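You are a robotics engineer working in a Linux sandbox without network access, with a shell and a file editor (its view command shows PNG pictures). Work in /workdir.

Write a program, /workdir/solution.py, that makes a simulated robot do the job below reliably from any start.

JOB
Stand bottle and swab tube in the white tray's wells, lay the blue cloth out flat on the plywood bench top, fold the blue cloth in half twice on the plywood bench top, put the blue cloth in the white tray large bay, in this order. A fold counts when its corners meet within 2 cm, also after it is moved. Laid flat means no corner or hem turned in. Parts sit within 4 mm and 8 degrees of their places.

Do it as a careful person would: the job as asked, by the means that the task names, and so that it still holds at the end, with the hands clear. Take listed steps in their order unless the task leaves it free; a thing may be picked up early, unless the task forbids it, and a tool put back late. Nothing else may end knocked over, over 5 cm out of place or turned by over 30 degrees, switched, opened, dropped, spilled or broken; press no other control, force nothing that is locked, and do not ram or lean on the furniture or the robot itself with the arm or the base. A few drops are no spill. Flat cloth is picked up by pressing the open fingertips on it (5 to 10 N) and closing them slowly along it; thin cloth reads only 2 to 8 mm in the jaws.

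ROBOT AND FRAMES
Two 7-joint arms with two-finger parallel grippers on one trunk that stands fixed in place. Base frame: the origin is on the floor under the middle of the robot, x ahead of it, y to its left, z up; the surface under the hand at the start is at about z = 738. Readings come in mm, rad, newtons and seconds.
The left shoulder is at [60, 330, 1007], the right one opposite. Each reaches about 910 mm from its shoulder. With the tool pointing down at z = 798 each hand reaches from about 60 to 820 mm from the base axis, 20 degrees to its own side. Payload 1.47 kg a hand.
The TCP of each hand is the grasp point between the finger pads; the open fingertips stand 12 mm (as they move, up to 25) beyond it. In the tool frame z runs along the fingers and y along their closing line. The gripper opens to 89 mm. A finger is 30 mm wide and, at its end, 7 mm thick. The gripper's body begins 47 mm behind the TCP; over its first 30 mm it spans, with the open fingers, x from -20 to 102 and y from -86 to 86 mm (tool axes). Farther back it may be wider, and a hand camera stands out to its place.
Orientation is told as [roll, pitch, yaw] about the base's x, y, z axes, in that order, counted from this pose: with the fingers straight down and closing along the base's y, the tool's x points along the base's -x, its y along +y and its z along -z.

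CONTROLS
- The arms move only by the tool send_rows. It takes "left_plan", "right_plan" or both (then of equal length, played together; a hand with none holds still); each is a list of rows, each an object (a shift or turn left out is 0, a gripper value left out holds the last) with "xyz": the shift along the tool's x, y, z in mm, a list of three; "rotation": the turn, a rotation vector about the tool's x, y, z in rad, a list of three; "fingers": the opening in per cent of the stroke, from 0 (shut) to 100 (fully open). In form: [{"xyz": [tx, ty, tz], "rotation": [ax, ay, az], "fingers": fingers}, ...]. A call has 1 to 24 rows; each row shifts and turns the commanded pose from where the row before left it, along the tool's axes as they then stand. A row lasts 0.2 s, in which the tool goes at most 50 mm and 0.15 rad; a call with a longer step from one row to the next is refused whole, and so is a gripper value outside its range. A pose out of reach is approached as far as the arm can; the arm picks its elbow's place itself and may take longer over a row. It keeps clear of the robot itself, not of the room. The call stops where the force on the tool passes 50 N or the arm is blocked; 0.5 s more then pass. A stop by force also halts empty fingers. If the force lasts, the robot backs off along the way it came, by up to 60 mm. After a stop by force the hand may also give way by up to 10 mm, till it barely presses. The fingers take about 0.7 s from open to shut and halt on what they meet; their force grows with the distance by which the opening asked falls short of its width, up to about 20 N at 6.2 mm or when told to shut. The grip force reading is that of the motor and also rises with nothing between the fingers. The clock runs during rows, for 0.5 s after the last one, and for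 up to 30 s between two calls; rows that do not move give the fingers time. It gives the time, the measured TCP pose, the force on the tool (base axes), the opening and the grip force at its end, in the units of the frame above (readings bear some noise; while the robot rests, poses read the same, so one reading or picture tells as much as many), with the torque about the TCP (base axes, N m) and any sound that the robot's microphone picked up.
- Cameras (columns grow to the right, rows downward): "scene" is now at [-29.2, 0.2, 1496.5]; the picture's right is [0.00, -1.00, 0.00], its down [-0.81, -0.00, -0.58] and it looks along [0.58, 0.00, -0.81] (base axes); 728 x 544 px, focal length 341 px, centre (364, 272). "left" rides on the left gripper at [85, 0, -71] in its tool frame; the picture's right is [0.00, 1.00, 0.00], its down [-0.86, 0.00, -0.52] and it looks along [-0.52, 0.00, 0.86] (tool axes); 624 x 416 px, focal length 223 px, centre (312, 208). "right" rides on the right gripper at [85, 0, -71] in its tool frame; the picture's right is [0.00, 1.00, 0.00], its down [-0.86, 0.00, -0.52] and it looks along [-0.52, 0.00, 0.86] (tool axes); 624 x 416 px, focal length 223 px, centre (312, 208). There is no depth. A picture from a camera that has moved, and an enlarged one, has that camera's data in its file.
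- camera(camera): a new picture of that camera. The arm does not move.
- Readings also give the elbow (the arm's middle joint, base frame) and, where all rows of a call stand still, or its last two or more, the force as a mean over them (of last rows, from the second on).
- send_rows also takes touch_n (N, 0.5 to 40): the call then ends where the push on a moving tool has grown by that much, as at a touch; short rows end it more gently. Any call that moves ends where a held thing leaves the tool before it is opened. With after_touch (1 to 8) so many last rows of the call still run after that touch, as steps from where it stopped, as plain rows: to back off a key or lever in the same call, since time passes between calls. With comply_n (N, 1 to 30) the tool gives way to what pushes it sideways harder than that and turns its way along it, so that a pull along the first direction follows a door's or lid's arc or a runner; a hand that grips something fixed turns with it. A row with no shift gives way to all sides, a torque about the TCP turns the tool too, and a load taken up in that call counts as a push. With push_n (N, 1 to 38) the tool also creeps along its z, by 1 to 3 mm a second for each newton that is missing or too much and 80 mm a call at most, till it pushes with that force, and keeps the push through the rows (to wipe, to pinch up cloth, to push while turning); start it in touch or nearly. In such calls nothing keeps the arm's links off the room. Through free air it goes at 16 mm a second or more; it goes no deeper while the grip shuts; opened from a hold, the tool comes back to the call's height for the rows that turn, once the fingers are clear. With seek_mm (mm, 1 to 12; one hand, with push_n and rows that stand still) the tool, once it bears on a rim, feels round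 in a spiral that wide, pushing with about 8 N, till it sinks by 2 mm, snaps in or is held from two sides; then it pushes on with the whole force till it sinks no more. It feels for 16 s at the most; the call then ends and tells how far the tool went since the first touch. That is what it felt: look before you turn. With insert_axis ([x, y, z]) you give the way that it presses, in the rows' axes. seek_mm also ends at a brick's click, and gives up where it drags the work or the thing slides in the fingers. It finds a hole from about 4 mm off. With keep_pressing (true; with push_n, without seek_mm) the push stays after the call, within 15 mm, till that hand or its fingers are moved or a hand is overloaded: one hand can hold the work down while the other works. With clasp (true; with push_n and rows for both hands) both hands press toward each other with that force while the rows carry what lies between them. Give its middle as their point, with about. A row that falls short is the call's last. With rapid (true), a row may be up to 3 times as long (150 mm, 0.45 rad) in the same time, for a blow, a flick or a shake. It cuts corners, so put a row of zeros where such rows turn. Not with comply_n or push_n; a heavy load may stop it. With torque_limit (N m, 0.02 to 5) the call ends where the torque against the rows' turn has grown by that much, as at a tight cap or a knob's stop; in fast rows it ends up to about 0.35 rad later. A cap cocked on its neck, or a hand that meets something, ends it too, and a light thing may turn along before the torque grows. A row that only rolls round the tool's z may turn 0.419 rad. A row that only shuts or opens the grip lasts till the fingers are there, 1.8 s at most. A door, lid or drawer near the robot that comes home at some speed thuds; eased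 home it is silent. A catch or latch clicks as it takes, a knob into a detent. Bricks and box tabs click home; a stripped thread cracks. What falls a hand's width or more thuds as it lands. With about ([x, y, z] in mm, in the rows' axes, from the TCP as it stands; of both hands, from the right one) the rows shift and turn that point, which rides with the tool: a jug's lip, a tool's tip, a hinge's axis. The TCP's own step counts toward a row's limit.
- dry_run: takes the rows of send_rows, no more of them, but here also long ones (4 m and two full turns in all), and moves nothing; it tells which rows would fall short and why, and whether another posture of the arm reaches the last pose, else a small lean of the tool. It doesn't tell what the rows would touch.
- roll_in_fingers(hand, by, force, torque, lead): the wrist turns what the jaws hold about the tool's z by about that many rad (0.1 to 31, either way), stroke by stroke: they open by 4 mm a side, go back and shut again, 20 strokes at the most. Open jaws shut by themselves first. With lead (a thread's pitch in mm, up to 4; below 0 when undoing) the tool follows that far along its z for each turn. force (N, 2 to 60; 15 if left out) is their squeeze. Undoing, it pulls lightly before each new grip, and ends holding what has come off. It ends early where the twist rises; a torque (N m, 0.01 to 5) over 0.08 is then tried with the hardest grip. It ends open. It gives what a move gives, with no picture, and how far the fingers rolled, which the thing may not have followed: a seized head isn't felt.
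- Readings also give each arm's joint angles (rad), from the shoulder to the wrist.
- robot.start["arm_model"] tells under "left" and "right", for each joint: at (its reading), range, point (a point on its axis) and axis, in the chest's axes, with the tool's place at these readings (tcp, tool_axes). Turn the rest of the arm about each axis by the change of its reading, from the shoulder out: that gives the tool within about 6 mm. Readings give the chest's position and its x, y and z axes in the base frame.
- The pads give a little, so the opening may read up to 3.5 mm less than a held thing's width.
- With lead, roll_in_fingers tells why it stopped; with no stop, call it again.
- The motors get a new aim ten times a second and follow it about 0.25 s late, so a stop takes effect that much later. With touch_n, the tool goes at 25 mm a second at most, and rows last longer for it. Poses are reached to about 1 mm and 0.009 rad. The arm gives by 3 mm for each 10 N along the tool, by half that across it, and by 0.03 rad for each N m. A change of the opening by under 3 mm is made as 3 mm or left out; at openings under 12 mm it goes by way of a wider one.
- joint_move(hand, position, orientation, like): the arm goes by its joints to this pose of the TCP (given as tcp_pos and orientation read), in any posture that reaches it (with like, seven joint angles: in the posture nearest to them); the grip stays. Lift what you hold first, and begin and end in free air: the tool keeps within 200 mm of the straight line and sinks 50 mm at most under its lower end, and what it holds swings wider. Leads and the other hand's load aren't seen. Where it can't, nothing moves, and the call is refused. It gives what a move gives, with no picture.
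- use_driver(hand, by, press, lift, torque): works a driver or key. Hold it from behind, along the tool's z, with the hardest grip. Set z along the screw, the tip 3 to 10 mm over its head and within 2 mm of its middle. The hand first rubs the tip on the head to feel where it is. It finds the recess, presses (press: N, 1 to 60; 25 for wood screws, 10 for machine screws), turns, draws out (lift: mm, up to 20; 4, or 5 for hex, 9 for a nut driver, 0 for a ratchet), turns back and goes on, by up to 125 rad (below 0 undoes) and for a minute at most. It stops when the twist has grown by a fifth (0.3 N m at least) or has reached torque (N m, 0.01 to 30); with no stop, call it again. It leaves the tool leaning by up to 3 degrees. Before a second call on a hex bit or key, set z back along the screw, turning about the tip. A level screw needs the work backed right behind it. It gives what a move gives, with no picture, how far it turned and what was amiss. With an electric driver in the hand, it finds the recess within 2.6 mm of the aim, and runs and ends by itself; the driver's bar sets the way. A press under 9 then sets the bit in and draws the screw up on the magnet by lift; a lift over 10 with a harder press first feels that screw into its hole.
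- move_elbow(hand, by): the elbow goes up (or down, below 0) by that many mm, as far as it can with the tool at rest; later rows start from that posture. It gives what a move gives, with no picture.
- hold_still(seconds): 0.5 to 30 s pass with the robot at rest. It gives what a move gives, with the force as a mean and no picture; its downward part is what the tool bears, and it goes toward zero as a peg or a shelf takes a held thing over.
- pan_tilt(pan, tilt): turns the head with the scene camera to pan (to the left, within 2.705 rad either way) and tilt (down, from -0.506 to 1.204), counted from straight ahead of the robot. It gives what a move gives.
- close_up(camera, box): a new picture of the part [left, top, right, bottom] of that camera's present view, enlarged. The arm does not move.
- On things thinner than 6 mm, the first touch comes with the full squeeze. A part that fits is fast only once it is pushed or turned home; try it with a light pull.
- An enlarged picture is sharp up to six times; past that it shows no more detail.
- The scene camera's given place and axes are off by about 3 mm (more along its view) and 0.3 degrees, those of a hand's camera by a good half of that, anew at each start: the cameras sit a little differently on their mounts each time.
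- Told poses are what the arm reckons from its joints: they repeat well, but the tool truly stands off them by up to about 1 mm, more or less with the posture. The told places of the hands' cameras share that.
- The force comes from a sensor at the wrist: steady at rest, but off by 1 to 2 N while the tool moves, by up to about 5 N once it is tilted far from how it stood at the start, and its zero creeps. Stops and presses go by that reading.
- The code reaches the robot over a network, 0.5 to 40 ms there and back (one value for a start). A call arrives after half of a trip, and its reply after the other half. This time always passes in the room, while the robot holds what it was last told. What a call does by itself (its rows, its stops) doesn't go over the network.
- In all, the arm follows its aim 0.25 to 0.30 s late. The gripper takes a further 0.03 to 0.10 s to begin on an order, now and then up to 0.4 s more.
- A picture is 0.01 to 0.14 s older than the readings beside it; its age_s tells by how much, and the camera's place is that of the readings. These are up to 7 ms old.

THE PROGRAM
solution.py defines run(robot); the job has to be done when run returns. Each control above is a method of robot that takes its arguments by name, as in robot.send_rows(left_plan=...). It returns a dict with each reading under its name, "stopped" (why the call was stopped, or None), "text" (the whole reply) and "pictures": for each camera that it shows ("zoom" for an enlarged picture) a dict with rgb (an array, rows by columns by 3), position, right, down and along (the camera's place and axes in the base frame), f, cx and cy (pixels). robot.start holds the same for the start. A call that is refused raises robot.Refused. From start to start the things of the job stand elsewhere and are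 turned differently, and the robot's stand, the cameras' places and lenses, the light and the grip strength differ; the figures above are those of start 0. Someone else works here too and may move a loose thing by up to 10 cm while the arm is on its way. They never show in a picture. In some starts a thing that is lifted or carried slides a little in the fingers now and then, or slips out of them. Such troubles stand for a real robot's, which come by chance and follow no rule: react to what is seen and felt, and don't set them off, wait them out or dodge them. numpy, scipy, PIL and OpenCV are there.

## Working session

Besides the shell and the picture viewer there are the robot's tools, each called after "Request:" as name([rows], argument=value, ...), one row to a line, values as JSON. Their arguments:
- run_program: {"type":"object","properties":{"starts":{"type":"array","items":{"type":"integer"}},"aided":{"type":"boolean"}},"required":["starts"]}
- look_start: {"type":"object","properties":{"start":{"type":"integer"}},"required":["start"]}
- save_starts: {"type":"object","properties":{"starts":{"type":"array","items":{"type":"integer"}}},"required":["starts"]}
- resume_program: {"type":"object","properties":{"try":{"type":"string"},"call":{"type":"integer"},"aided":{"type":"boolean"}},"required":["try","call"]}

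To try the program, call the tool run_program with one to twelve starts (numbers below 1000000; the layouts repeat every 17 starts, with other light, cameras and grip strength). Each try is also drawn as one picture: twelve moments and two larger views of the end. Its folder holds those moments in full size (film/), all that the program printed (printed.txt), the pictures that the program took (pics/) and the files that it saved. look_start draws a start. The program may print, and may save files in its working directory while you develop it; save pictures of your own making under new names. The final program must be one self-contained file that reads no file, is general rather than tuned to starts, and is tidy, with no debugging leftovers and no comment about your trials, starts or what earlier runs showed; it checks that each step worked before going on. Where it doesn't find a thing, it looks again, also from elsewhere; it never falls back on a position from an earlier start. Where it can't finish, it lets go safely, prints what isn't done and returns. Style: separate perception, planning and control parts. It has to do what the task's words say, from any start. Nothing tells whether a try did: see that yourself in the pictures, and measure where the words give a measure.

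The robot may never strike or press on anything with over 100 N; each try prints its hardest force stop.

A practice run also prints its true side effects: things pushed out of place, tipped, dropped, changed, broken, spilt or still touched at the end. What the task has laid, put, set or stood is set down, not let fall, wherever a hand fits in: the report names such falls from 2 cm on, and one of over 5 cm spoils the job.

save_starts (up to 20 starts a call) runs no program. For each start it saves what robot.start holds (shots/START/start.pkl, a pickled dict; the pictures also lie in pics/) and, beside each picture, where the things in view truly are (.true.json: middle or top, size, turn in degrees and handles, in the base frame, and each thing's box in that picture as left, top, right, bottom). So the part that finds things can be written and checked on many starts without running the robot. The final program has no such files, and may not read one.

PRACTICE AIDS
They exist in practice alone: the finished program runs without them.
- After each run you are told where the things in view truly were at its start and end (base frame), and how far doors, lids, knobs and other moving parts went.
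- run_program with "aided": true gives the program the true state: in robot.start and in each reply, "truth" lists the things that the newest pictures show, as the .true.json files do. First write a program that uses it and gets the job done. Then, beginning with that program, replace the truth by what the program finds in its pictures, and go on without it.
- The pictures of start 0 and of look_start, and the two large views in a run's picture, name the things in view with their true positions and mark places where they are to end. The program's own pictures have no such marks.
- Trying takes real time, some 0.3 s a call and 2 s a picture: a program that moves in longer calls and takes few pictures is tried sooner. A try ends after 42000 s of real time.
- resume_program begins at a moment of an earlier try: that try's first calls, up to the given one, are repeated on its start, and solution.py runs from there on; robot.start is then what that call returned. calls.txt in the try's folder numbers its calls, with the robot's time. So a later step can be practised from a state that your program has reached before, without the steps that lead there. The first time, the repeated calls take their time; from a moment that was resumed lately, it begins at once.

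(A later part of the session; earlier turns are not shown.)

```bash
cd /workdir; cat src/f_plan_cloth.py
```

```text
# Where to pinch the cloth, which way is to lead there when it is laid down again, and how wide
# the fingers open. They close along the lead; shut ones only press on the cloth.
Pinch = namedtuple('Pinch', 'point lead opening')
# How the cloth is laid: where the fingertips end, the way that they go, the length that hangs from them
# and how far its end is to trail over the bench.
Lay = namedtuple('Lay', 'end direction length trail', defaults=(0.0,))
# A hand's part in a carry: its pinch, its side of the lead (1 left, -1 right) and its camera's (1 out, -1 in).
Share = namedtuple('Share', 'pinch side camera')
Carry = namedtuple('Carry', 'shares lay')

DRAW_LENGTH = 70.0
EDGE_MARGIN, TRAY_MARGIN = 25.0, 65.0


def reaching(arm, tip, R, axis=None):
    """The pose with the shut fingertips at `tip`, leaning (about `axis`) as far as the arm's reach demands."""
    lean = np.cross(level(tip - arm.shoulder), UP)
    if axis is not None:
        lean = axis * np.sign(axis @ lean)

    def cost(angle):
        wrist = tip - (WRIST_LENGTH + fingertip(0)) * (turn(lean * angle) @ R[:, 2]) - arm.shoulder
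        return max(0, norm(wrist) - 680) + max(0, wrist[2] - 350) + 40 * angle

    R = turn(lean * min(np.arange(0, 0.85 if axis is None else 0.5, 0.08), key=cost)) @ R
    return Pose(tip - R[:, 2] * fingertip(0), R)


def pinching_axes(share, lead, span):
    """The tool's axes for a pinch; hands that work close together lean apart."""
    outward = left_of(lead) * share.side
    tilt = max(0.0, (170 - span) / 300) if span else 0.0
    return tool_axes(-UP * np.cos(tilt) - outward * np.sin(tilt), outward * share.camera)


def pinch_pose(arm, share, span):
    """The fingers on the cloth."""
    point, lead, opening = share.pinch
    R = pinching_axes(share, lead, span)
    R = reaching(arm, point, R, R[:, 1] if opening else None).R
    return Pose(at_height(point - R[:, 2] * fingertip(opening), point[2] + finger_depth(R, opening)), R)


def holding_pose(arm, share, span, middle, lead):
    """A hand's pose when the held edge has this middle and faces `lead`."""
    return reaching(arm, middle + left_of(lead) * share.side * span / 2, pinching_axes(share, lead, span))


def held_edge(shares):
    """The middle, lead and span of what these hands pinch."""
    first, last = shares[0], shares[-1]
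    if len(shares) == 1:
        return first.pinch.point, first.pinch.lead, 0.0
    along = first.pinch.point - last.pinch.point
    return last.pinch.point + along / 2, -left_of(level(along)) * first.side, norm(along)


def approach_poses(arm, share, span):
    """From high up and off to the side down to where the hand camera checks the pinch."""
    pose = pinch_pose(arm, share, span)
    aside = left_of(share.pinch.lead) * share.side * (max(0, 330 - span) / 2 if span else 0)
    return [arm.staging(shifted(pose, aside), share.pinch.point[2] + TRAVEL_HEIGHT), shifted(pose, UP * 85)]


def laying_course(lay):
    """The held edge is drawn well ahead before it sinks, so that the cloth lies down taut."""
    length, trail = lay.length, lay.trail
    steps = ((1.22 * length + trail, 0.85 * length + 62), (0.86 * length + trail, 0.92 * length), (0.37 * length + 0.3 * trail, 0.5 * length),
             (22, 10 + 0.16 * length), (0, 15))
    return [(lay.end - lay.direction * before + UP * height, lay.direction) for before, height in steps]


def lifting_course(start, lead, lay):
    """The middle and lead of the held edge, from the bench up to where the cloth hangs over its new place."""
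    swing = wrap(bearing(lay.direction) - bearing(lead))
    shift, height = lay.end - lay.direction * min(1.22 * lay.length, 170) - start, 0.92 * lay.length + 55
    return [(start + shift * way + UP * height * rise, heading(bearing(lead) + swing * turned))
            for way, rise, turned in ((0, 0.15, 0), (0.4, 0.65, 0), (0.7, 1, 0.25), (0.9, 1, 0.5), (1, 1, 0.75), (1, 1, 1))]


def course_of(start, lead, lay):
    """The whole way of the held edge; where nothing hangs, the cloth is only drawn along the bench."""
    return lifting_course(start, lead, lay) + laying_course(lay) if lay.length else [(lay.end, lead)]


def arm_points(arm, q):
    """Points along the forearm and the hand's body."""
    tool, joints, _ = arm.forward(q)
    return np.vstack([np.linspace(joints[3], joints[4], 6), np.linspace(joints[4], tool.p - 120 * tool.R[:, 2], 3)])


def rate_carry(arms, shares, lay, known):
    """The best camera sides for these shares, and how hard the carry then is on the arms."""
    start, lead, span = held_edge(list(shares.values()))
    course = course_of(start, lead, lay)
    chosen, paths, total = {}, [], 0.0
    for hand, share in shares.items():
        arm, options = arms[hand], []
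        for camera in (1,) if 0 < span < 270 else (-1, 1):
            option = share._replace(camera=camera)
            poses = approach_poses(arm, option, span) + [pinch_pose(arm, option, span)]
            key = hand, share.side, camera
            if key not in known:
                tracks = [arm.track(q, poses) for q in arm.postures(poses[0])]
                known[key] = sorted(((strain, postures[-1]) for postures, strain in tracks), key=lambda t: t[0])[:2]
            tilt = 2 * abs(poses[-1].R[2, 0])
            for first, q in known[key]:
                if first < 10:
                    postures, strain = arm.track(q, [holding_pose(arm, option, span, *step) for step in course])
                    options.append((max(first, strain) + tilt, option, [q] + postures))
        if not options:
            return np.inf, None
        strain, chosen[hand], postures = min(options, key=lambda option: option[0])
        paths.append([arm_points(arm, q) for q in postures])
        total += strain
    if len(paths) == 2:
        gap = min(np.linalg.norm(a[:, None] - b, axis=2).min() for a, b in zip(*paths))
        total += max(0, 145 - gap) / 5
    return total, Carry(chosen, lay)


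def plan_carry(arms, pinches, lays):
    """Which hands take these pinches, and which of the (cost, lay) pairs they lay the cloth to; None if none can."""
    if len(pinches) == 1:
        casts = [{hand: Share(pinches[0], 1, 1)} for hand in SIDE]
    else:
        side = np.sign((pinches[0].point - pinches[1].point) @ left_of(pinches[0].lead + pinches[1].lead))
        casts = [{first: Share(pinches[0], side, 1), second: Share(pinches[1], -side, 1)}
                 for first, second in itertools.permutations(SIDE)]
    lead = held_edge(list(casts[0].values()))[1]
    lays = [(cost + 0.4 * abs(wrap(bearing(lay.direction) - bearing(lead))), lay) for cost, lay in lays]
    best, least, known = None, 9.0, {}
    for cost, lay in sorted(lays, key=lambda option: option[0]):
        for shares in casts:
            if cost + 0.5 < least:
                strain, carry = rate_carry(arms, shares, lay, known)
                if cost + strain < least:
                    best, least = carry, cost + strain
    return best


class Room:
    """The free plywood to the right of the tray."""

    def __init__(self, arms, bench, tray):
        self.bench, self.tray = bench, tray
        self.width = bench.coordinates(tray.outline())[1].min() - TRAY_MARGIN
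        self.handy = at_height((arms['left'].shoulder + arms['right'].shoulder) / 2 + AHEAD * 400, bench.corner[2])

    def way_in(self, points):
        """The shortest shift that brings these points on to the free plywood."""
        ahead, left = self.bench.coordinates(points)
        sideways = min(max(0, EDGE_MARGIN - left.min()), self.width - left.max())
        return self.bench.place(max(0, EDGE_MARGIN - ahead.min()), sideways) - self.bench.corner

    def lay(self, direction, length, width, spare=0.0, trail=0.0):
        """A lay as handy as the room allows, with `spare` room behind the cloth."""
        end = self.handy + direction * (length + spare) / 2
        covered = [end + direction * along + left_of(direction) * side * width / 2
                   for along in (25, -length - spare - 10) for side in (1, -1)]
        return Lay(end + self.way_in(covered), direction, length, trail)

    def spreading_lays(self, pinches):
        """Lays for a cloth that hangs from these pinches, each with a cost for being awkward."""
        ahead, left = self.bench.ahead, left_of(self.bench.ahead)
        if len(pinches) == 1:
            return [(0, self.lay(way * left, 400, 240)) for way in (1, -1)]
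        return [(cost, self.lay(direction, CLOTH_SIDE - 38, CLOTH_SIDE, DRAW_LENGTH))
                for cost, direction in ((0, ahead), (0, -ahead), (2, left), (2, -left))]

    def is_clear(self, pinch):
        """Whether the fingers stay off the tray."""
        return all(self.tray.distance(pinch.point + way * pinch.lead * (pinch.opening / 2 + 8)) > 24 for way in (1, -1))


def trust(cloth, corner, laid):
    """How likely a corner of the outline is one of the cloth's own; the trailing ones have hung free."""
    trailing = laid is not None and corner.point @ laid < (cloth.outline @ laid).min() + 20
    return float(1 / (1 + np.exp(4.5 - corner.boldness - 1.6 * cloth.area / CLOTH_SIDE ** 2 - 1.2 * trailing)))


def corner_pinch(corner, lead, opening):
    """A pinch just inside a corner."""
    depth = (opening / 2 - 1) / np.sin(np.clip(corner.angle, 1.2, 1.8) / 2)
    return Pinch(corner.point + level(corner.edges[0] + corner.edges[1]) * depth, lead, opening)


def edge_lead(corner, edge, lead):
    """The outward direction of one of a corner's edges, kept near to the common lead of both hands."""
    outward = left_of(corner.edges[edge]) * (-1, 1)[edge]
    return heading(bearing(lead) + np.clip(wrap(bearing(outward) - bearing(lead)), -0.6, 0.6))


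def spreading_options(cloth, laid, opening):
    """Ways to take hold of a cloth that is not yet flat, each with its promise."""
    options = []
    for a, b in itertools.permutations(cloth.corners, 2):
        along, span = level(b.point - a.point), apart(a.point, b.point)
        lead = -left_of(along)
        if 170 < span < 1.06 * CLOTH_SIDE and (cloth.middle - a.point) @ lead < 0:
            neighbours = 1 / (1 + (((cloth.outline - a.point) @ lead).max() / 80) ** 4)
            facing = 0.7 + 0.3 * min(a.edges[0] @ along, -b.edges[1] @ along)
            whole = 0.5 if a.runs[0] > span - 20 and span < 0.9 * CLOTH_SIDE else 0.5 + 0.5 * span / CLOTH_SIDE
            options.append((trust(cloth, a, laid) * trust(cloth, b, laid) * neighbours * facing * whole,
                            [corner_pinch(corner, edge_lead(corner, edge, lead), opening) for edge, corner in enumerate((a, b))]))
    for corner in cloth.corners:
        for way, run in zip((1, -1), corner.runs):
            middle, along = fit_line(cloth.stretch(corner.index, way * (run - 34), way * (run - 6)))
            lead = -left_of(along) * way
            if 165 < run < 1.06 * CLOTH_SIDE:
                options.append((trust(cloth, corner, laid) * 0.3 * run / CLOTH_SIDE,
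                                [corner_pinch(corner, lead, opening), Pinch(middle - lead * opening / 2, lead, opening)]))
        options.append((0.1 * trust(cloth, corner, laid),
                        [corner_pinch(corner, -level(corner.edges[0] + corner.edges[1]), opening + 10)]))
    return [option for option in options if len(option[1]) == 1 or cloth.area > 0.3 * CLOTH_SIDE ** 2]


def drawing_pinches(cloth, sheet, side):
    """Where shut fingertips press on one side of the cloth to draw it along."""
    outward, along = sheet.outward[side], sheet.lines[side][1]
    return [Pinch(cloth.nearest(sheet.middles[side] + along * way * 0.36 * sheet.lengths[side]) - outward * 16, outward, 0)
            for way in (1, -1)]


def patting_pinches(sheet, side):
    """Where shut fingertips begin to pat down the two corners of one side, from the inside out."""
    ways = [(corner, level(corner - sheet.middle)) for corner in (sheet.corners[side], sheet.corners[(side + 1) % 4])]
    return [Pinch(corner - outward * 58, outward, 0) for corner, outward in ways]


def midline_pinch(sheet, side, inset, lead, opening):
    """A pinch on the line that halves the sheet, this far from the middle of one side."""
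    across = level(sheet.middles[side - 2] - sheet.middles[side])
    return Pinch(sheet.middles[side] + across * inset, left_of(across) * np.sign(left_of(across) @ lead), opening)
```

```bash
cd /workdir; cat src/g_control.py; cat src/z_dev.py; ls dev; cat dev/mk.sh; cat dev/x5.py; cat dev/x7.py
```

```text
# ======================================================================================
# Control
# ======================================================================================

class Body:
    """Moves the arms and takes pictures."""

    ROWS_PER_CALL = 24
    EASY = 0.8

    def __init__(self, robot):
        self.robot = robot
        self.readings = robot.start
        chest = np.array(robot.start['chest position'], float)
        self.arms = {hand: ArmModel(hand, robot.start['arm_model'][hand], chest) for hand in SIDE}
        self.table = NOMINAL_TABLE

    def pose(self, hand):
        angles = self.readings[hand + '_orientation']
        return Pose(np.array(self.readings[hand + '_tcp_pos'], float),
                    Rotation.from_euler('xyz', angles).as_matrix() @ TOOL_AT_ZERO)

    def joints(self, hand):
        return np.array(self.readings[hand + '_joint angles'], float)

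    def opening(self, hand):
        return float(self.readings[hand + '_opening'])

    def force(self, hand):
        return np.array(self.readings[hand + '_wrist_force'], float)

    def send(self, plans, **options):
        """Plays rows for one or both hands; returns why they were stopped, or None."""
        for first in range(0, len(next(iter(plans.values()))), self.ROWS_PER_CALL):
            part = {hand + '_plan': rows[first:first + self.ROWS_PER_CALL] for hand, rows in plans.items()}
            self.readings = self.robot.send_rows(**part, **options)
            if self.readings['stopped']:
                return self.readings['stopped']
        return None

    def follow(self, paths, step=45.0, opening=None, settle=0, **options):
        """Leads the hands together through their poses; an opening may be given for each pose."""
        last = {hand: self.pose(hand) for hand in paths}
        plans = {hand: [] for hand in paths}
        length = len(next(iter(paths.values())))
        openings = opening if isinstance(opening, list) else [opening] * length
        for index in range(length):
            count = max(steps_between(last[hand], paths[hand][index], step, 0.14) for hand in paths)
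            for hand in paths:
                for pose in between(last[hand], paths[hand][index], count):
                    before = last[hand]
                    row = {'xyz': (before.R.T @ (pose.p - before.p)).tolist(),
                           'rotation': turn_vector(before.R.T @ pose.R).tolist()}
                    if openings[index] is not None:
                        row['fingers'] = 100 * min(openings[index], STROKE) / STROKE
                    plans[hand].append(row)
                    last[hand] = pose
        return self.send({hand: rows + [{}] * settle for hand, rows in plans.items()}, **options)

    def move(self, hand, *poses, **options):
        return self.follow({hand: list(poses)}, **options)

    def grip(self, hands, opening, **options):
        return self.send({hand: [{'fingers': 100 * opening / STROKE}] for hand in hands}, **options)

    def rise(self, hands, height):
        """Lifts those hands that are lower to this height over the bench."""
        low = [hand for hand in hands if self.pose(hand).p[2] < self.table + height - 15]
        paths = {}
        for hand in low:
            pose = self.pose(hand)
            paths[hand] = [self.arms[hand].staging(pose, self.table + min(height, 160)),
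                           self.arms[hand].staging(pose, self.table + height)]
        if paths:
            self.follow(paths)

    def swing(self, hand, pose, posture):
        """Changes an arm's posture by its joints, high over the bench."""
        self.rise([hand], TRAVEL_HEIGHT)
        angles = Rotation.from_matrix(pose.R @ TOOL_AT_ZERO).as_euler('xyz')
        self.readings = self.robot.joint_move(hand=hand, position=pose.p.tolist(),
                                              orientation=angles.tolist(), like=posture.tolist())

    def prepare(self, hand, poses):
        """Gives the arm a posture from which it can go straight through all these poses."""
        arm = self.arms[hand]
        present = arm.track(self.joints(hand), poses)[1]
        if present > self.EASY:
            stage = arm.staging(poses[0], self.table + TRAVEL_HEIGHT)
            posture, strain = arm.best_start([stage] + poses)
            if strain < present - 0.2:
                self.swing(hand, stage, posture)

    def park(self, *hands):
        """Takes hands out to the sides, clear of the work and of the head camera's view."""
        paths = {}
        for hand in hands:
            pose = Pose(np.array([330.0, 480.0 * SIDE[hand], self.table + TRAVEL_HEIGHT]),
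                        tool_axes(-UP, AHEAD - SIDE[hand] * left_of(AHEAD)))
            if norm(pose.p - self.pose(hand).p) > 30:
                paths[hand] = [pose]
        self.rise(list(paths), TRAVEL_HEIGHT)
        for hand, poses in paths.items():
            self.prepare(hand, poses)
        if paths:
            self.follow(paths)

    def touch_down(self, hand, depth, force=3.0):
        """Lowers a hand gently by up to `depth`; tells whether it met something."""
        stop = self.move(hand, shifted(self.pose(hand), -UP * depth), step=3.0, touch_n=force)
        return stop is not None and not has_slipped(stop)


def has_slipped(stop):
    return stop is not None and 'left the tool' in stop


class Eyes:
    """Takes pictures of given places, with what is known of the cameras' errors taken out."""

    def __init__(self, robot, body):
        self.robot, self.body = robot, body
        self.at_start = {name: View(picture) for name, picture in robot.start['pictures'].items()}
        self.tool_at_start = {hand: body.pose(hand) for hand in SIDE}
        self.corrections = {name: np.zeros(3) for name in ('scene', 'left', 'right')}

    def box(self, camera, points):
        view = self.at_start[camera]
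        if camera in SIDE:
            now, then = self.body.pose(camera), self.tool_at_start[camera]
            points = then.p + (points - now.p) @ now.R @ then.R.T
        pixels = view.project(points)
        middle = (pixels.min(axis=0) + pixels.max(axis=0)) / 2
        share = np.clip((np.ptp(pixels, axis=0) / view.size).max(), 0.2, 1)
        low = np.clip(middle - view.size * share / 2, 0, view.size * (1 - share))
        return [int(v) for v in np.r_[low, low + view.size * share]]

    def look(self, camera, points=None):
        """A view from a camera, enlarged on these points if any are given."""
        if points is None:
            picture = self.robot.camera(camera=camera)['pictures'][camera]
        else:
            picture = self.robot.close_up(camera=camera, box=self.box(camera, np.asarray(points)))['pictures']['zoom']
        if camera not in SIDE:
            return View(picture, self.corrections[camera])
        tool = self.body.pose(camera)
        view = View(picture, tool.R @ self.corrections[camera])
        view.hide_gripper(tool)
        return view

    def calibrate(self, hand):
        """Corrects a hand camera's place by the shut fingertips, seen against the plywood."""
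        tool = self.body.pose(hand)
        error = fingertip_error(self.look(hand, cube(tool.p + tool.R[:, 2] * 20, 40)), tool)
        if error is not None:
            self.corrections[hand] += tool.R.T @ error


# ---------------- dev harness
import pickle, time, traceback
np.set_printoptions(precision=1, suppress=True, linewidth=170)
class Spy:
    """Wraps the robot: saves pictures with the truth and logs calls."""
    def __init__(s, robot):
        s.r = robot; s.Refused = robot.Refused; s.k = 0; s.t0 = time.time(); s.truth = robot.start.get('truth'); s.calls = 0
        s.start = dict(robot.start); s.verbose = True; s.tag = ''
        if 'left_tcp_pos' not in s.start: s.start.update(robot.hold_still(seconds=0.5))
        if len(s.start.get('pictures') or {}) < 3: s.start['pictures'] = {c: robot.camera(camera=c)['pictures'][c] for c in ('scene', 'left', 'right')}
        s.start.setdefault('arm_model', MODEL0); s.start.setdefault('chest position', [0, 0, 1006.8])
        s.last = s.start; s.log = open('log.txt', 'w')
    def thing(s, key):
        for t in s.truth or []:
            if key in t['name']: return t
    def say(s, *a):
        print('[%.0f]' % s.last.get('time', 0), *a, end=' '); print('   >>', *a, file=s.log, flush=True)
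    def __getattr__(s, name):
        f = getattr(s.r, name)
        def call(**kw):
            t = time.time(); r = f(**kw); s.calls += 1
            if name in ('camera', 'close_up'):
                cam = kw['camera']; pic = r['pictures'][cam if name == 'camera' else 'zoom']; s.k += 1
                d = dict(pic); d['rgb'] = cv2.imencode('.png', pic['rgb'][:, :, ::-1])[1]
                d['truth'] = s.truth = r.get('truth'); d['state'] = {k: v for k, v in s.last.items() if k not in ('pictures', 'text', 'truth', 'arm_model')}
                d['table'] = getattr(getattr(s, 'body', None), 'table', None)
                pickle.dump(d, open('snap%03d_%s%s.pkl' % (s.k, cam, s.tag), 'wb'))
                print(s.calls, name, cam, 'snap', s.k, 'wall %.1f' % (time.time() - t), file=s.log, flush=True)
            elif 'left_tcp_pos' in r:
                s.last = r
                hands = [h for h in SIDE if h + '_plan' in kw or kw.get('hand') == h]
                print(s.calls, name, 't=%.1f wall %.1f' % (r['time'], time.time() - t), {k: (len(v) if k.endswith('plan') else v) for k, v in kw.items() if k not in ('like', 'orientation', 'position')}, (r['stopped'] or '')[:120], file=s.log)
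                for h in hands: print('      ', h, r[h + '_tcp_pos'], 'F', r[h + '_wrist_force'], 'o', r[h + '_opening'], r[h + '_grasp_force'], 'q', np.round(r[h + '_joint angles'], 1).tolist(), file=s.log)
                for l in r['text'].split('\n'):
                    if any(w in l for w in ('short', 'sound', 'thud', 'left the', 'slid', 'slip')) and 'none' not in l.lower(): print('       !', l[:260], file=s.log)
                s.log.flush()
            return r
        return call


def start_dev(robot):
    global note, log, record, hung, state, aimed, gaps, SPY
    spy = SPY = Spy(robot); note = spy.say
    def log(*a): print('   >>', *a, file=spy.log, flush=True)
    def own(): return np.array(spy.thing('cloth')['own_corners'])
    def record(cloth, name, score, hands):
        pts = [sh.pinch.point for sh in hands.shares.values()]; t = spy.thing('cloth')
        near = ['%d:%.0f' % (np.argmin(d), d.min()) for d in [np.linalg.norm((own() - p)[:, :2], axis=1) for p in pts]] if t and cloth else ''
        log('#%d' % spy.k, t and t['lies_open'], name, '%.2f' % score, ''.join(h[0] for h in hands.shares), *near, 'dir %.0f' % np.degrees(bearing(hands.lay.direction)))
        print({'hang': 'sp'[len(pts) - 1], 'draw': 'D'}.get(name, name), end=' ')
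        pickle.dump({'name': name if name != 'hang' else ('single', 'pair')[len(pts) - 1], 'score': score, 'pinches': [tuple(sh.pinch)[:2] for sh in hands.shares.values()], 'lay': tuple(hands.lay)}, open('act%03d.pkl' % spy.k, 'wb'))
    def state(cloth):
        t = spy.thing('cloth'); sh = fit_sheet(cloth)
        log('state A %.2f' % (cloth.area / CLOTH_SIDE ** 2), sh.lengths, np.array(misfit(cloth, sh)), t and t['own_corners'])
        print('%.0f' % (100 * (t['lies_open'] if t else cloth.area / CLOTH_SIDE ** 2)), end=' ')
    spy.layer = np.arange(4) * 0.01
    def aimed(hands):
        if spy.thing('cloth'):
            spy.layer = np.where((own() - hands.start) @ hands.lead < 0, 2 * round(spy.layer.max()) + 1 - spy.layer, spy.layer); log('layers', spy.layer)
        if spy.thing('cloth'): print('aim', *['%.0f' % ((sh.pinch.point - own().mean(axis=0)) @ hands.lead) for sh in hands.shares.values()], 'o', *[hands.body.opening(h) for h in hands.shares], end=' ')
    def gaps(n, lead):
        o = own(); pairs = sorted(itertools.combinations(range(4), 2), key=lambda p: apart(o[p[0]], o[p[1]]))
        if n == 0:
            print('z', o[:, 2] - spy.body.table, 'sides', np.linalg.norm(o - np.roll(o, -1, 0), axis=1).round(), 'diag %.0f %.0f' % (norm(o[0] - o[2]), norm(o[1] - o[3])), end=' ')
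        elif n == 1:
            d = [o[max(p, key=lambda i: spy.layer[i])] - o[min(p, key=lambda i: spy.layer[i])] for p in pairs[:2]]
            print('G1', *['(%.0f %.0f %.0f)' % (-v @ lead, v @ left_of(lead), v[2]) for v in d], end=' ')
        else:
            i, j = pairs[-1]; q = o[np.argsort(spy.layer)]; q = q - q[0]
            print('G%d=%.0f' % (n, apart(o[i], o[j])), *['(%.0f %.0f %.0f)' % (-v @ lead, v @ left_of(lead), v[2]) for v in q[1:]], end=' ')
    def hung(hands):
        h = next(iter(hands.shares)); mid = np.mean([hands.body.pose(h).p for h in hands.shares], axis=0)
        spy.tag = '_hung'; hands.eyes.look('scene', cube(mid - UP * 100, 130)); hands.eyes.look(h); spy.tag = ''
    place = Workplace(spy); spy.body = place.body
    return spy, place

LAYOUTS = [[565.0, -233.0], [597.0, -334.0], [579.0, -156.0], [484.0, -222.0], [552.0, -158.0], [567.0, -228.0], [656.0, -151.0], [622.0, -159.0], [583.0, -224.0], [539.0, -197.0], [591.0, -226.0], [588.0, -188.0], [579.0, -142.0], [639.0, -135.0], [559.0, -216.0], [518.0, -154.0], [558.0, -215.0]]
def layout_of(robot):
    c = [t for t in robot.start["truth"] if "cloth" in t["name"]][0]["centre"][:2]
    return int(np.argmin(np.linalg.norm(np.array(LAYOUTS) - c, axis=1)))


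def resume_dev(robot):
    spy, place = start_dev(robot)
    place.eyes.look('scene'); place.body.table = spy.thing('bench')['top'][2]
    place.overview(); place.find_bench()
    return spy, place
base.py
base2.py
data.py
e1.py
e10.py
e11.py
e2.py
e3.py
e4.py
e5.py
e6.py
e7.py
e8.py
e9.py
ed.py
folds.py
kin.py
lib.py
mk.sh
mkset.py
model0.py
mont.py
seq.py
view.py
x1.py
x2.py
x3.py
x4.py
x5.py
x6.py
x7.py
cd /workdir; cat src/[a-y]_*.py dev/model0.py src/z_dev.py dev/$1.py > solution.py; python -m py_compile solution.py; date
def run(robot):
    spy, place = start_dev(robot)
    try:
        n = layout_of(robot)
        P.update(opening=(40, 46)[n % 2], moves=11, open1=(40, 48, 56)[n % 3], open2=(50, 62)[n // 2 % 2], force2=(7, 10)[n // 4 % 2], force3=8)
        P['open3'], P['inset3'] = [(60, 14), (60, 30), (48, 10)][n % 3]
        place.survey()
        ok = [ItemTask(place, kind).run() for kind in (BOTTLE, TUBE)]
        if not all(ok): print('items', ok)
        task = ClothTask(place)
        task.fold_across(task.spread()); sheet = fit_sheet(task.locate()); gaps(1, -place.bench.ahead)
        task.fold_again(sheet); sheet = fit_sheet(task.locate()); gaps(2, left_of(place.bench.ahead))
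        task.stow(sheet); task.locate(); gaps(3, left_of(place.bench.ahead))
    except Failure as e: print(e)
    except Exception:
        print(traceback.format_exc()[-700:])
def run(robot):
    spy, place = resume_dev(robot); task = ClothTask(place)
    P.update(pat=8, open1=44, bias1=3)
    cloth = task.locate(); gaps(0, None)
    task.pat_corners(cloth, fit_sheet(cloth))
    cloth = task.locate(); gaps(0, None)
    task.fold_across(fit_sheet(cloth)); task.locate(); gaps(1, -place.bench.ahead); print(spy.layer)
```

```bash
cd /workdir; cat src/c_see_cloth.py; cat src/h_job_items.py
```

```text
CLOTH_SIDE = 332.0
OUTLINE_STEP = 2.0

# A corner of the cloth's outline. Its two edges (counter-clockwise one first) are unit vectors
# away from it, with the lengths over which they run straight. A bold one is sharp and stands far out.
Corner = namedtuple('Corner', 'point index angle edges runs boldness')


def fit_line(points):
    """A point on the best line through these points, and its direction from the first to the last."""
    middle = points.mean(axis=0)
    direction = np.linalg.svd(points - middle, full_matrices=False)[2][0]
    return middle, direction * np.sign(direction @ (points[-1] - points[0]))


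def crossing(first, second):
    """Where two level lines meet."""
    normal = left_of(second[1])
    slope = first[1] @ normal
    return first[0] + first[1] * ((second[0] - first[0]) @ normal) / (slope if abs(slope) > 1e-3 else 1e-3)


class Cloth:
    """The cloth's outline as seen from above, counter-clockwise in even steps, with its corners."""

    def __init__(self, points):
        points = gaussian_filter1d(points, 1.0, axis=0, mode='wrap')
        signed_area = cv2.contourArea(points[:, :2].astype(np.float32), True)
        loop = np.vstack([points, points[:1]])[::1 if signed_area > 0 else -1]
        walked = np.r_[0, np.cumsum(np.linalg.norm(np.diff(loop, axis=0), axis=1))]
        marks = np.arange(0, walked[-1], OUTLINE_STEP)
        self.outline = np.column_stack([np.interp(marks, walked, column) for column in loop.T])
        self.area = abs(signed_area)
        self.middle = self.outline.mean(axis=0)
        self.corners = self.find_corners()

    def stretch(self, index, start, end):
        """The outline from `start` to `end` mm after one of its points."""
        count = int(abs(end - start) / OUTLINE_STEP) + 1
        return self.outline[np.round(index + np.linspace(start, end, count) / OUTLINE_STEP).astype(int) % len(self.outline)]

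    def bends(self, arm):
        """How far the outline turns left at each point, measured over `arm` mm each way."""
        count = int(arm / OUTLINE_STEP)
        after = np.roll(self.outline, -count, axis=0) - self.outline
        before = np.roll(after, count, axis=0)
        return np.arctan2(np.cross(before, after)[:, 2], np.sum(before * after, axis=1))

    def find_corners(self):
        bends, kinks = self.bends(16), np.abs(self.bends(10)) > 0.36
        boldness = 1.55 * self.bends(70) + 1.3 * self.bends(8)
        corners = []
        for index in np.flatnonzero((bends > 0.5) & (bends == maximum_filter1d(bends, 17, mode='wrap'))):
            runs, lines = [], []
            for way in (1, -1):
                steps = np.arange(8, 260)
                kinked = np.r_[kinks[(index + way * steps[:-1]) % len(kinks)], True]
                runs.append(steps[kinked.argmax()] * OUTLINE_STEP + 4)
                lines.append(fit_line(self.stretch(index, way * 7, way * np.clip(runs[-1] - 4, 22, 50))))
            tip, point = crossing(*lines), self.outline[index]
            bluntness = np.linalg.norm(self.stretch(index, -10, 10) - tip, axis=1).min()
            angle = float(np.arccos(np.clip(lines[0][1] @ lines[1][1], -1, 1)))
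            corners.append(Corner(tip if bluntness < 6 else point, index, angle, (lines[0][1], lines[1][1]), runs, boldness[index]))
        return corners

    def nearest(self, point):
        return self.outline[np.argmin(np.linalg.norm(self.outline - point, axis=1))]


class Sheet:
    """A four-sided figure, given by its sides' lines counter-clockwise; side i runs from corner i to the next."""

    def __init__(self, lines):
        self.lines = lines
        self.corners = np.array([crossing(lines[i - 1], lines[i]) for i in range(4)])
        self.middles = (self.corners + np.roll(self.corners, -1, axis=0)) / 2
        self.lengths = np.linalg.norm(np.roll(self.corners, -1, axis=0) - self.corners, axis=1)
        self.outward = np.array([-left_of(along) for _, along in lines])
        self.middle = self.corners.mean(axis=0)

    def side_toward(self, direction):
        return int(np.argmax(self.outward @ direction))


def fit_sheet(cloth):
    """The four-sided figure that follows the cloth's outline best."""
    box = cv2.boxPoints(cv2.minAreaRect(cloth.outline[:, :2].astype(np.float32)))
    box = [at_height(p, cloth.middle[2]) for p in box[::1 if cv2.contourArea(box, True) > 0 else -1]]
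    sheet = Sheet([(box[i], level(box[(i + 1) % 4] - box[i])) for i in range(4)])
    side = np.argmax([(cloth.outline - middle) @ outward for middle, outward in zip(sheet.middles, sheet.outward)], axis=0)
    lines = []
    for i, (_, along) in enumerate(sheet.lines):
        position = (cloth.outline - sheet.middles[i]) @ along
        own = np.flatnonzero((side == i) & (np.abs(position) < 0.42 * sheet.lengths[i]))
        lines.append(fit_line(cloth.outline[own[np.argsort(position[own])]]) if len(own) > 10 else sheet.lines[i])
    return Sheet(lines)


def misfit(cloth, sheet):
    """How far the outline strays from the figure's sides, and how far it stays from its corners."""
    outside = np.max([(cloth.outline - middle) @ outward for middle, outward in zip(sheet.middles, sheet.outward)], axis=0)
    return np.abs(outside).max(), max(apart(cloth.nearest(corner), corner) for corner in sheet.corners)


def refine_sheet(view, sheet, needed):
    """The figure as a hand camera sees it from nearby; None unless the needed sides are where they were."""
    blue, across = view.evidence('blue'), np.arange(-22, 22.1, 0.5)
    lines = list(sheet.lines)
    for i, (_, along) in enumerate(sheet.lines):
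        points = sheet.middles[i] + np.linspace(-0.46, 0.46, 60)[:, None] * sheet.lengths[i] * along
        profiles = view.sample(blue, points[:, None] + across[:, None] * sheet.outward[i])
        clear = ((profiles[:, :6].min(axis=1) > 0.5) & (profiles[:, -6:].max(axis=1) < -0.5) & ((profiles == 0).sum(axis=1) < 2)
                 & (np.linalg.norm((points - view.position)[:, :2], axis=1) < 260))
        if clear.sum() >= 6:
            offsets = across[0] + 0.5 * (profiles[clear] > 0).sum(axis=1)
            lines[i] = sheet.middles[i] + sheet.outward[i] * np.median(offsets), along
        elif i in needed:
            return None
    return Sheet(lines)


def find_cloth(view, level_z, allowed):
    """The largest patch of blue wherever allowed(point) holds; None if there is none."""
    plan = Plan((120, -700), (1000, 700), level_z, 1.25)
    mask = (view.sample(view.evidence('blue'), plan.points) > 0).astype(np.uint8)
    for outline in blobs(cv2.morphologyEx(mask, cv2.MORPH_OPEN, disc(3)), 5000):
        if allowed(plan.place(outline).mean(axis=0)):
            return Cloth(plan.place(outline))
    return None


def has_moved(view, cloth):
    """Whether blue shows outside the cloth's known outline; the hands may hide part of it."""
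    plan = Plan(cloth.outline.min(axis=0) - 100, cloth.outline.max(axis=0) + 100, cloth.middle[2], 3.0)
    outside = cv2.dilate(plan.fill(cloth.outline), disc(5)) == 0
    return np.sum(outside & (view.sample(view.evidence('blue'), plan.points) > 0.8)) * plan.cell ** 2 > 500


def cloth_shift(view, cloth, point):
    """How far the cloth round a point lies from where its known outline has it; None if it is not there."""
    search, half = 24, 62
    wide = Plan(point - half - search, point + half + search, cloth.middle[2], 1.0)
    seen = view.sample(view.evidence('blue'), wide.points)
    expected = 2 * wide.fill(cloth.outline).astype(np.float32) - 1
    inner = seen[search:-search, search:-search]
    agreement = cv2.matchTemplate(expected, inner, cv2.TM_CCORR)[::-1, ::-1] / max(np.abs(inner).sum(), 3000)
    shifts = Plan((-search, -search), (search, search), 0, 1.0).points
    best = np.unravel_index(np.argmax(agreement - 0.0012 * np.linalg.norm(shifts, axis=2)), agreement.shape)
    return shifts[best] if agreement[best] > 0.8 and np.abs(shifts[best]).max() < search else None

# ======================================================================================
# The job
# ======================================================================================

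def note(*words):
    """Progress and findings, for whoever watches the robot."""
    print(*words)


class Workplace:
    """What is known of the bench and the tray; kept up to date from the head camera."""

    def __init__(self, robot):
        self.body = Body(robot)
        self.eyes = Eyes(robot, self.body)
        self.bench = self.tray = None

    def overview(self):
        """A look at the whole bench with the hands out of the way."""
        self.body.park('left', 'right')
        z = self.body.table
        reach = [[x, y, z] for x in (300, 860) for y in (-480, 560)]
        for points in (reach, None, reach):
            view = self.eyes.look('scene', points)
            tray = find_tray(view, z)
            if tray is not None:
                self.tray = tray
                return view
        if self.tray is None:
            raise Failure('the tray is not in sight')
        return view

    def survey(self):
        """Finds bench and tray, feels the bench's height and checks the hand cameras."""
        body = self.body
        view = self.overview()
        self.find_bench()
        spot = free_spot(view, self.bench, self.tray.place(0, -250), 80)
        heights = []
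        for hand in SIDE:
            pose = Pose(spot + UP * 120, tool_axes(-UP, -SIDE[hand] * left_of(AHEAD)))
            body.prepare(hand, [pose])
            body.move(hand, shifted(pose, UP * 60), pose, opening=0, settle=2)
            self.eyes.calibrate(hand)
            body.move(hand, shifted(pose, -UP * (100 - fingertip(0))), step=30)
            if body.touch_down(hand, 42):
                heights.append(body.pose(hand).p[2] - fingertip(0))
            body.park(hand)
        if not heights:
            raise Failure('the bench top could not be felt')
        body.table = min(heights) if np.ptp(heights) > 4 else float(np.mean(heights))
        self.overview()
        self.find_bench()

    def find_bench(self):
        for _ in range(3):
            self.bench = find_bench(self.eyes.look('scene'), self.body.table, self.tray)
            if self.bench is not None:
                return
        raise Failure('the edges of the plywood top are not in sight')

    def on_bench(self, point):
        ahead, left = self.bench.coordinates(point)
        return -10 < ahead < 750 and -60 < left < 1150


class ItemTask:
    """Stands the bottle or the swab tube in its well."""

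    def __init__(self, place, kind):
        self.place, self.body, self.eyes, self.kind = place, place.body, place.eyes, kind
        self.scale, self.uncovered = 1.0, 0

    def locate(self):
        view = self.place.overview()
        for _ in range(2):
            item = find_item(view, self.kind, self.body.table, self.place.tray, self.place.on_bench, self.scale)
            if item is not None:
                return view, item
            view = self.eyes.look('scene')
        return view, self.search_by_hand()

    def search_by_hand(self):
        """Looks down on the bench and into the tray with the hand cameras."""
        for hand, point in (('left', self.place.tray.centre), ('right', self.place.bench.place(250, 250))):
            pose = self.body.arms[hand].staging(Pose(point, tool_axes(-UP, AHEAD)), self.body.table + TRAVEL_HEIGHT)
            self.body.prepare(hand, [pose])
            self.body.move(hand, pose, opening=STROKE, settle=1)
            item = find_item(self.eyes.look(hand), self.kind, self.body.table, self.place.tray,
                             self.place.on_bench, self.scale)
            self.body.park(hand)
            if item is not None:
                return item
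        return None

    def is_seated(self, item):
        return item is not None and is_upright(item) and apart(item.foot, self.place.tray.well(self.kind)) < 13

    def run(self):
        for _ in range(12):
            view, item = self.locate()
            if self.is_seated(item):
                return True
            try:
                if item is None:
                    note(f'The {self.kind.name} is not in sight.')
                elif is_upright(item):
                    self.move_to_well(item)
                elif not self.uncover(view, item):
                    self.stand_up(view, item)
            except Slip as slip:
                note(f'The {self.kind.name} slipped.')
                self.give_up_hold(*slip.args)
        return self.is_seated(self.locate()[1])

    def uncover(self, view, item):
        """Draws the cloth off the item's cap if it lies over it; tells whether there was need."""
        cap = item.foot + item.axis * (self.kind.length * item.scale - 8) + UP * 5
        if self.uncovered >= 2 or not cloth_over(view, cap, 6):
            return False
        self.uncovered += 1
        note('uncover')
        body, place = self.body, self.place
        point = at_height(cap + item.axis * 58, body.table + 4)
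        hand = min(SIDE, key=lambda h: apart(point, body.arms[h].shoulder))
        R = tool_axes(-UP, item.axis)
        poses = [reaching(body.arms[hand], point + item.axis * along + UP * up, R, R[:, 1])
                 for along, up in ((0, 200), (0, 70), (0, 0), (10, 12), (100, 16), (100, 70))]
        body.prepare(hand, poses)
        body.move(hand, *poses[:2], opening=56)
        body.move(hand, poses[2], step=5, touch_n=4)
        body.grip([hand], 0)
        body.move(hand, *poses[3:5], step=15)
        self.eyes.look('scene', point + CIRCLE * 200)
        body.grip([hand], 50)
        body.move(hand, poses[5])
        return True

    def look_closer(self, hand, item):
        """Finds the item again with the camera of the hand that hovers over it."""
        view = self.eyes.look(hand, cube(middle_of(item, self.kind), 0.5 * self.kind.length + 10))
        return refine_item(view, self.kind, item)

    def width(self):
        return 2 * self.kind.radius * self.scale

    def grips_body(self, hand):
        return abs(self.body.opening(hand) + 1 - self.width()) < 4.5

    def take(self, hand, item, grasp, clearance):
        """Lowers the open hand on an item and shuts it; the item in the tool's axes, or None."""
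        body = self.body
        body.move(hand, shifted(grasp, UP * clearance), step=20)
        stopped = body.move(hand, grasp, step=5, touch_n=6)
        if stopped and body.pose(hand).p[2] > grasp.p[2] + 4:
            return None
        body.grip([hand], 0)
        if not self.grips_body(hand):
            body.grip([hand], self.width() + 16)
            return None
        held = in_tool(item, body.pose(hand))
        return held._replace(foot=held.foot * [1, 0, 1], axis=unit(held.axis * [1, 0, 1]))

    def carry(self, hand, *poses, **options):
        if has_slipped(self.body.move(hand, *poses, **options)) or not self.grips_body(hand):
            raise Slip(hand)

    def give_up_hold(self, hand):
        """Lowers what the fingers may still have caught, and opens them."""
        if self.body.opening(hand) > 4:
            self.body.touch_down(hand, 55, 2.5)
        self.let_go(hand)

    def check_hold(self, hand, held):
        """The item's place in the hand, taken from a picture if it has clearly swung or slid sideways."""
        tool = self.body.pose(hand)
        item = in_base(held, tool)
        middle, reach = middle_of(item, self.kind), 0.5 * self.kind.length + 15
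        seen = ItemMatcher(self.eyes.look(hand, cube(middle, reach - 15)), self.kind, middle, reach).held(item, tool)
        log('held', in_tool(seen, tool).foot - held.foot, np.degrees(np.cross(item.axis, seen.axis) @ tool.R[:, 1]), seen.score)
        shift, swing = seen.foot - item.foot, norm(seen.axis - item.axis)
        seen = seen._replace(foot=seen.foot - seen.axis * (shift @ seen.axis))
        slid = norm(seen.foot - item.foot) > 4.5 or swing > 0.1
        return in_tool(seen, tool) if slid and seen.score > 0.3 and norm(shift) < 28 and swing < 0.45 else held

    def set_down(self, hand, held, spot):
        """Stands the held item on the bench and opens the hand."""
        self.carry(hand, carrying(held, spot + UP * 24, UP, level(self.body.pose(hand).R[:, 1])), step=5, touch_n=5)
        self.body.touch_down(hand, 50)
        self.let_go(hand)

    def let_go(self, hand):
        self.body.send({hand: [{'fingers': 100 * (self.width() + extra) / STROKE} for extra in (6, 22)]})

    def stand_up(self, view, item):
        """Takes the lying item, turns it upright and stands it beside the tray."""
        body, kind, place = self.body, self.kind, self.place
        spot = free_spot(view, place.bench, place.tray.place(30, -225), 75)
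        by_tray = min(place.tray.distance(item.foot + item.axis * along) for along in (50, 110)) < 45
        plan = None if by_tray else plan_uprighting(body.arms, kind, item, spot, body.table)
        if plan is None:
            return self.lay_handier(view, item)
        hand, hover = plan.hand, plan.poses[0]
        body.prepare(hand, plan.poses)
        body.move(hand, body.arms[hand].staging(hover, body.table + 200), hover, opening=2 * kind.radius + 17, settle=1)
        item = self.look_closer(hand, item)
        if item is None:
            return
        self.scale = float(np.clip(item.scale, 0.95, 1.05))
        held = self.take(hand, item, side_grasp(kind, item), 45)
        if held is None:
            return
        poses = uprighting_poses(kind, held, body.pose(hand), spot, plan.toward)
        self.carry(hand, poses[0], step=15)
        self.carry(hand, *poses[1:], step=30, settle=1)
        self.set_down(hand, self.check_hold(hand, held), spot)
        body.move(hand, shifted(body.pose(hand), UP * 45 - plan.toward * 60), step=25)

    def lay_handier(self, view, item):
        """Moves an item that lies awkwardly to where it can be stood up."""
        body, kind, bench = self.body, self.kind, self.place.bench
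        spot, axis = free_spot(view, bench, bench.place(130, 330), 85), -left_of(bench.ahead)
        plan = plan_relaying(body.arms, kind, item, spot, axis)
        if plan is None:
            raise Failure(f'the {kind.name} lies out of reach')
        hand, camera = plan
        grasp = waist_grasp(kind, item, camera)
        hover = shifted(grasp, UP * 90)
        body.prepare(hand, [hover, grasp] + relaying_poses(grasp, camera, spot, axis))
        body.move(hand, body.arms[hand].staging(hover, body.table + 200), hover, opening=2 * kind.radius + 17, settle=1)
        item = self.look_closer(hand, item)
        if item is not None and self.take(hand, item, waist_grasp(kind, item, camera), 50) is not None:
            self.carry(hand, *relaying_poses(body.pose(hand), camera, spot, axis), step=25)
            body.touch_down(hand, 55)
            self.let_go(hand)

    def move_to_well(self, item):
        """Takes the standing item from above and lowers it into its well."""
        body, kind, tray = self.body, self.kind, self.place.tray
        camera_side = -left_of(tray.ahead)
        clearance = (kind.length - kind.top_grip) * self.scale + 32
        grasp = top_grasp(kind, item, camera_side)
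        hover = shifted(grasp, UP * (clearance + 25))
        over_well = shifted(grasp, tray.well(kind) - item.foot + UP * 50)
        hand = min(SIDE, key=lambda h: body.arms[h].best_start([hover, grasp, over_well])[1] + (h == 'right'))
        body.prepare(hand, [hover, grasp, over_well])
        body.move(hand, body.arms[hand].staging(hover, body.table + 240), hover, opening=self.width() + 34, settle=1)
        item = self.look_closer(hand, item)
        held = item and self.take(hand, item, top_grasp(kind, item, camera_side), clearance)
        if held is None:
            return
        if not self.insert(hand, held):
            held = self.check_hold(hand, held)
            pose = carrying(held, at_height(item.foot, body.table + 48), UP, level(body.pose(hand).R[:, 1]))
            self.carry(hand, Pose(at_height(body.pose(hand).p, pose.p[2]), pose.R), pose, step=25)
            self.set_down(hand, held, item.foot)
        body.move(hand, shifted(body.pose(hand), UP * clearance), step=20)

    def insert(self, hand, held):
        """Carries the item to its well and lets go of it there; tells whether that came about."""
        body, kind, tray = self.body, self.kind, self.place.tray
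        closing, well = level(body.pose(hand).R[:, 1]), tray.well(kind)

        def over(point, height):
            return carrying(held, at_height(point, body.table + height), UP, closing)

        def height():
            log('height', body.pose(hand).p - over(well, TRAY_FLOOR).p)
            return body.pose(hand).p[2] - over(well, TRAY_FLOOR).p[2]

        for _ in range(2):
            self.carry(hand, over(in_base(held, body.pose(hand)).foot, 48), step=15)
            self.carry(hand, over(well - tray.ahead * 62, 48), step=30, settle=2)
            well = find_well(self.eyes.look(hand, cube(well + UP * 15, 45)), kind, well, tray.scale)
            if well is None:
                return False
            held = self.check_hold(hand, held)
            self.carry(hand, over(well, 48), over(well, WELL_TOP + 15), step=20, settle=1)
            body.touch_down(hand, WELL_TOP + 30, 2.5)
            first_touch = height()
            if first_touch > 14 and self.grips_body(hand):
                body.send({hand: [{}, {}]}, push_n=6, seek_mm=6)
            if height() < max(14, first_touch - 12) or not self.grips_body(hand):
                self.let_go(hand)
                return True
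        return False
```

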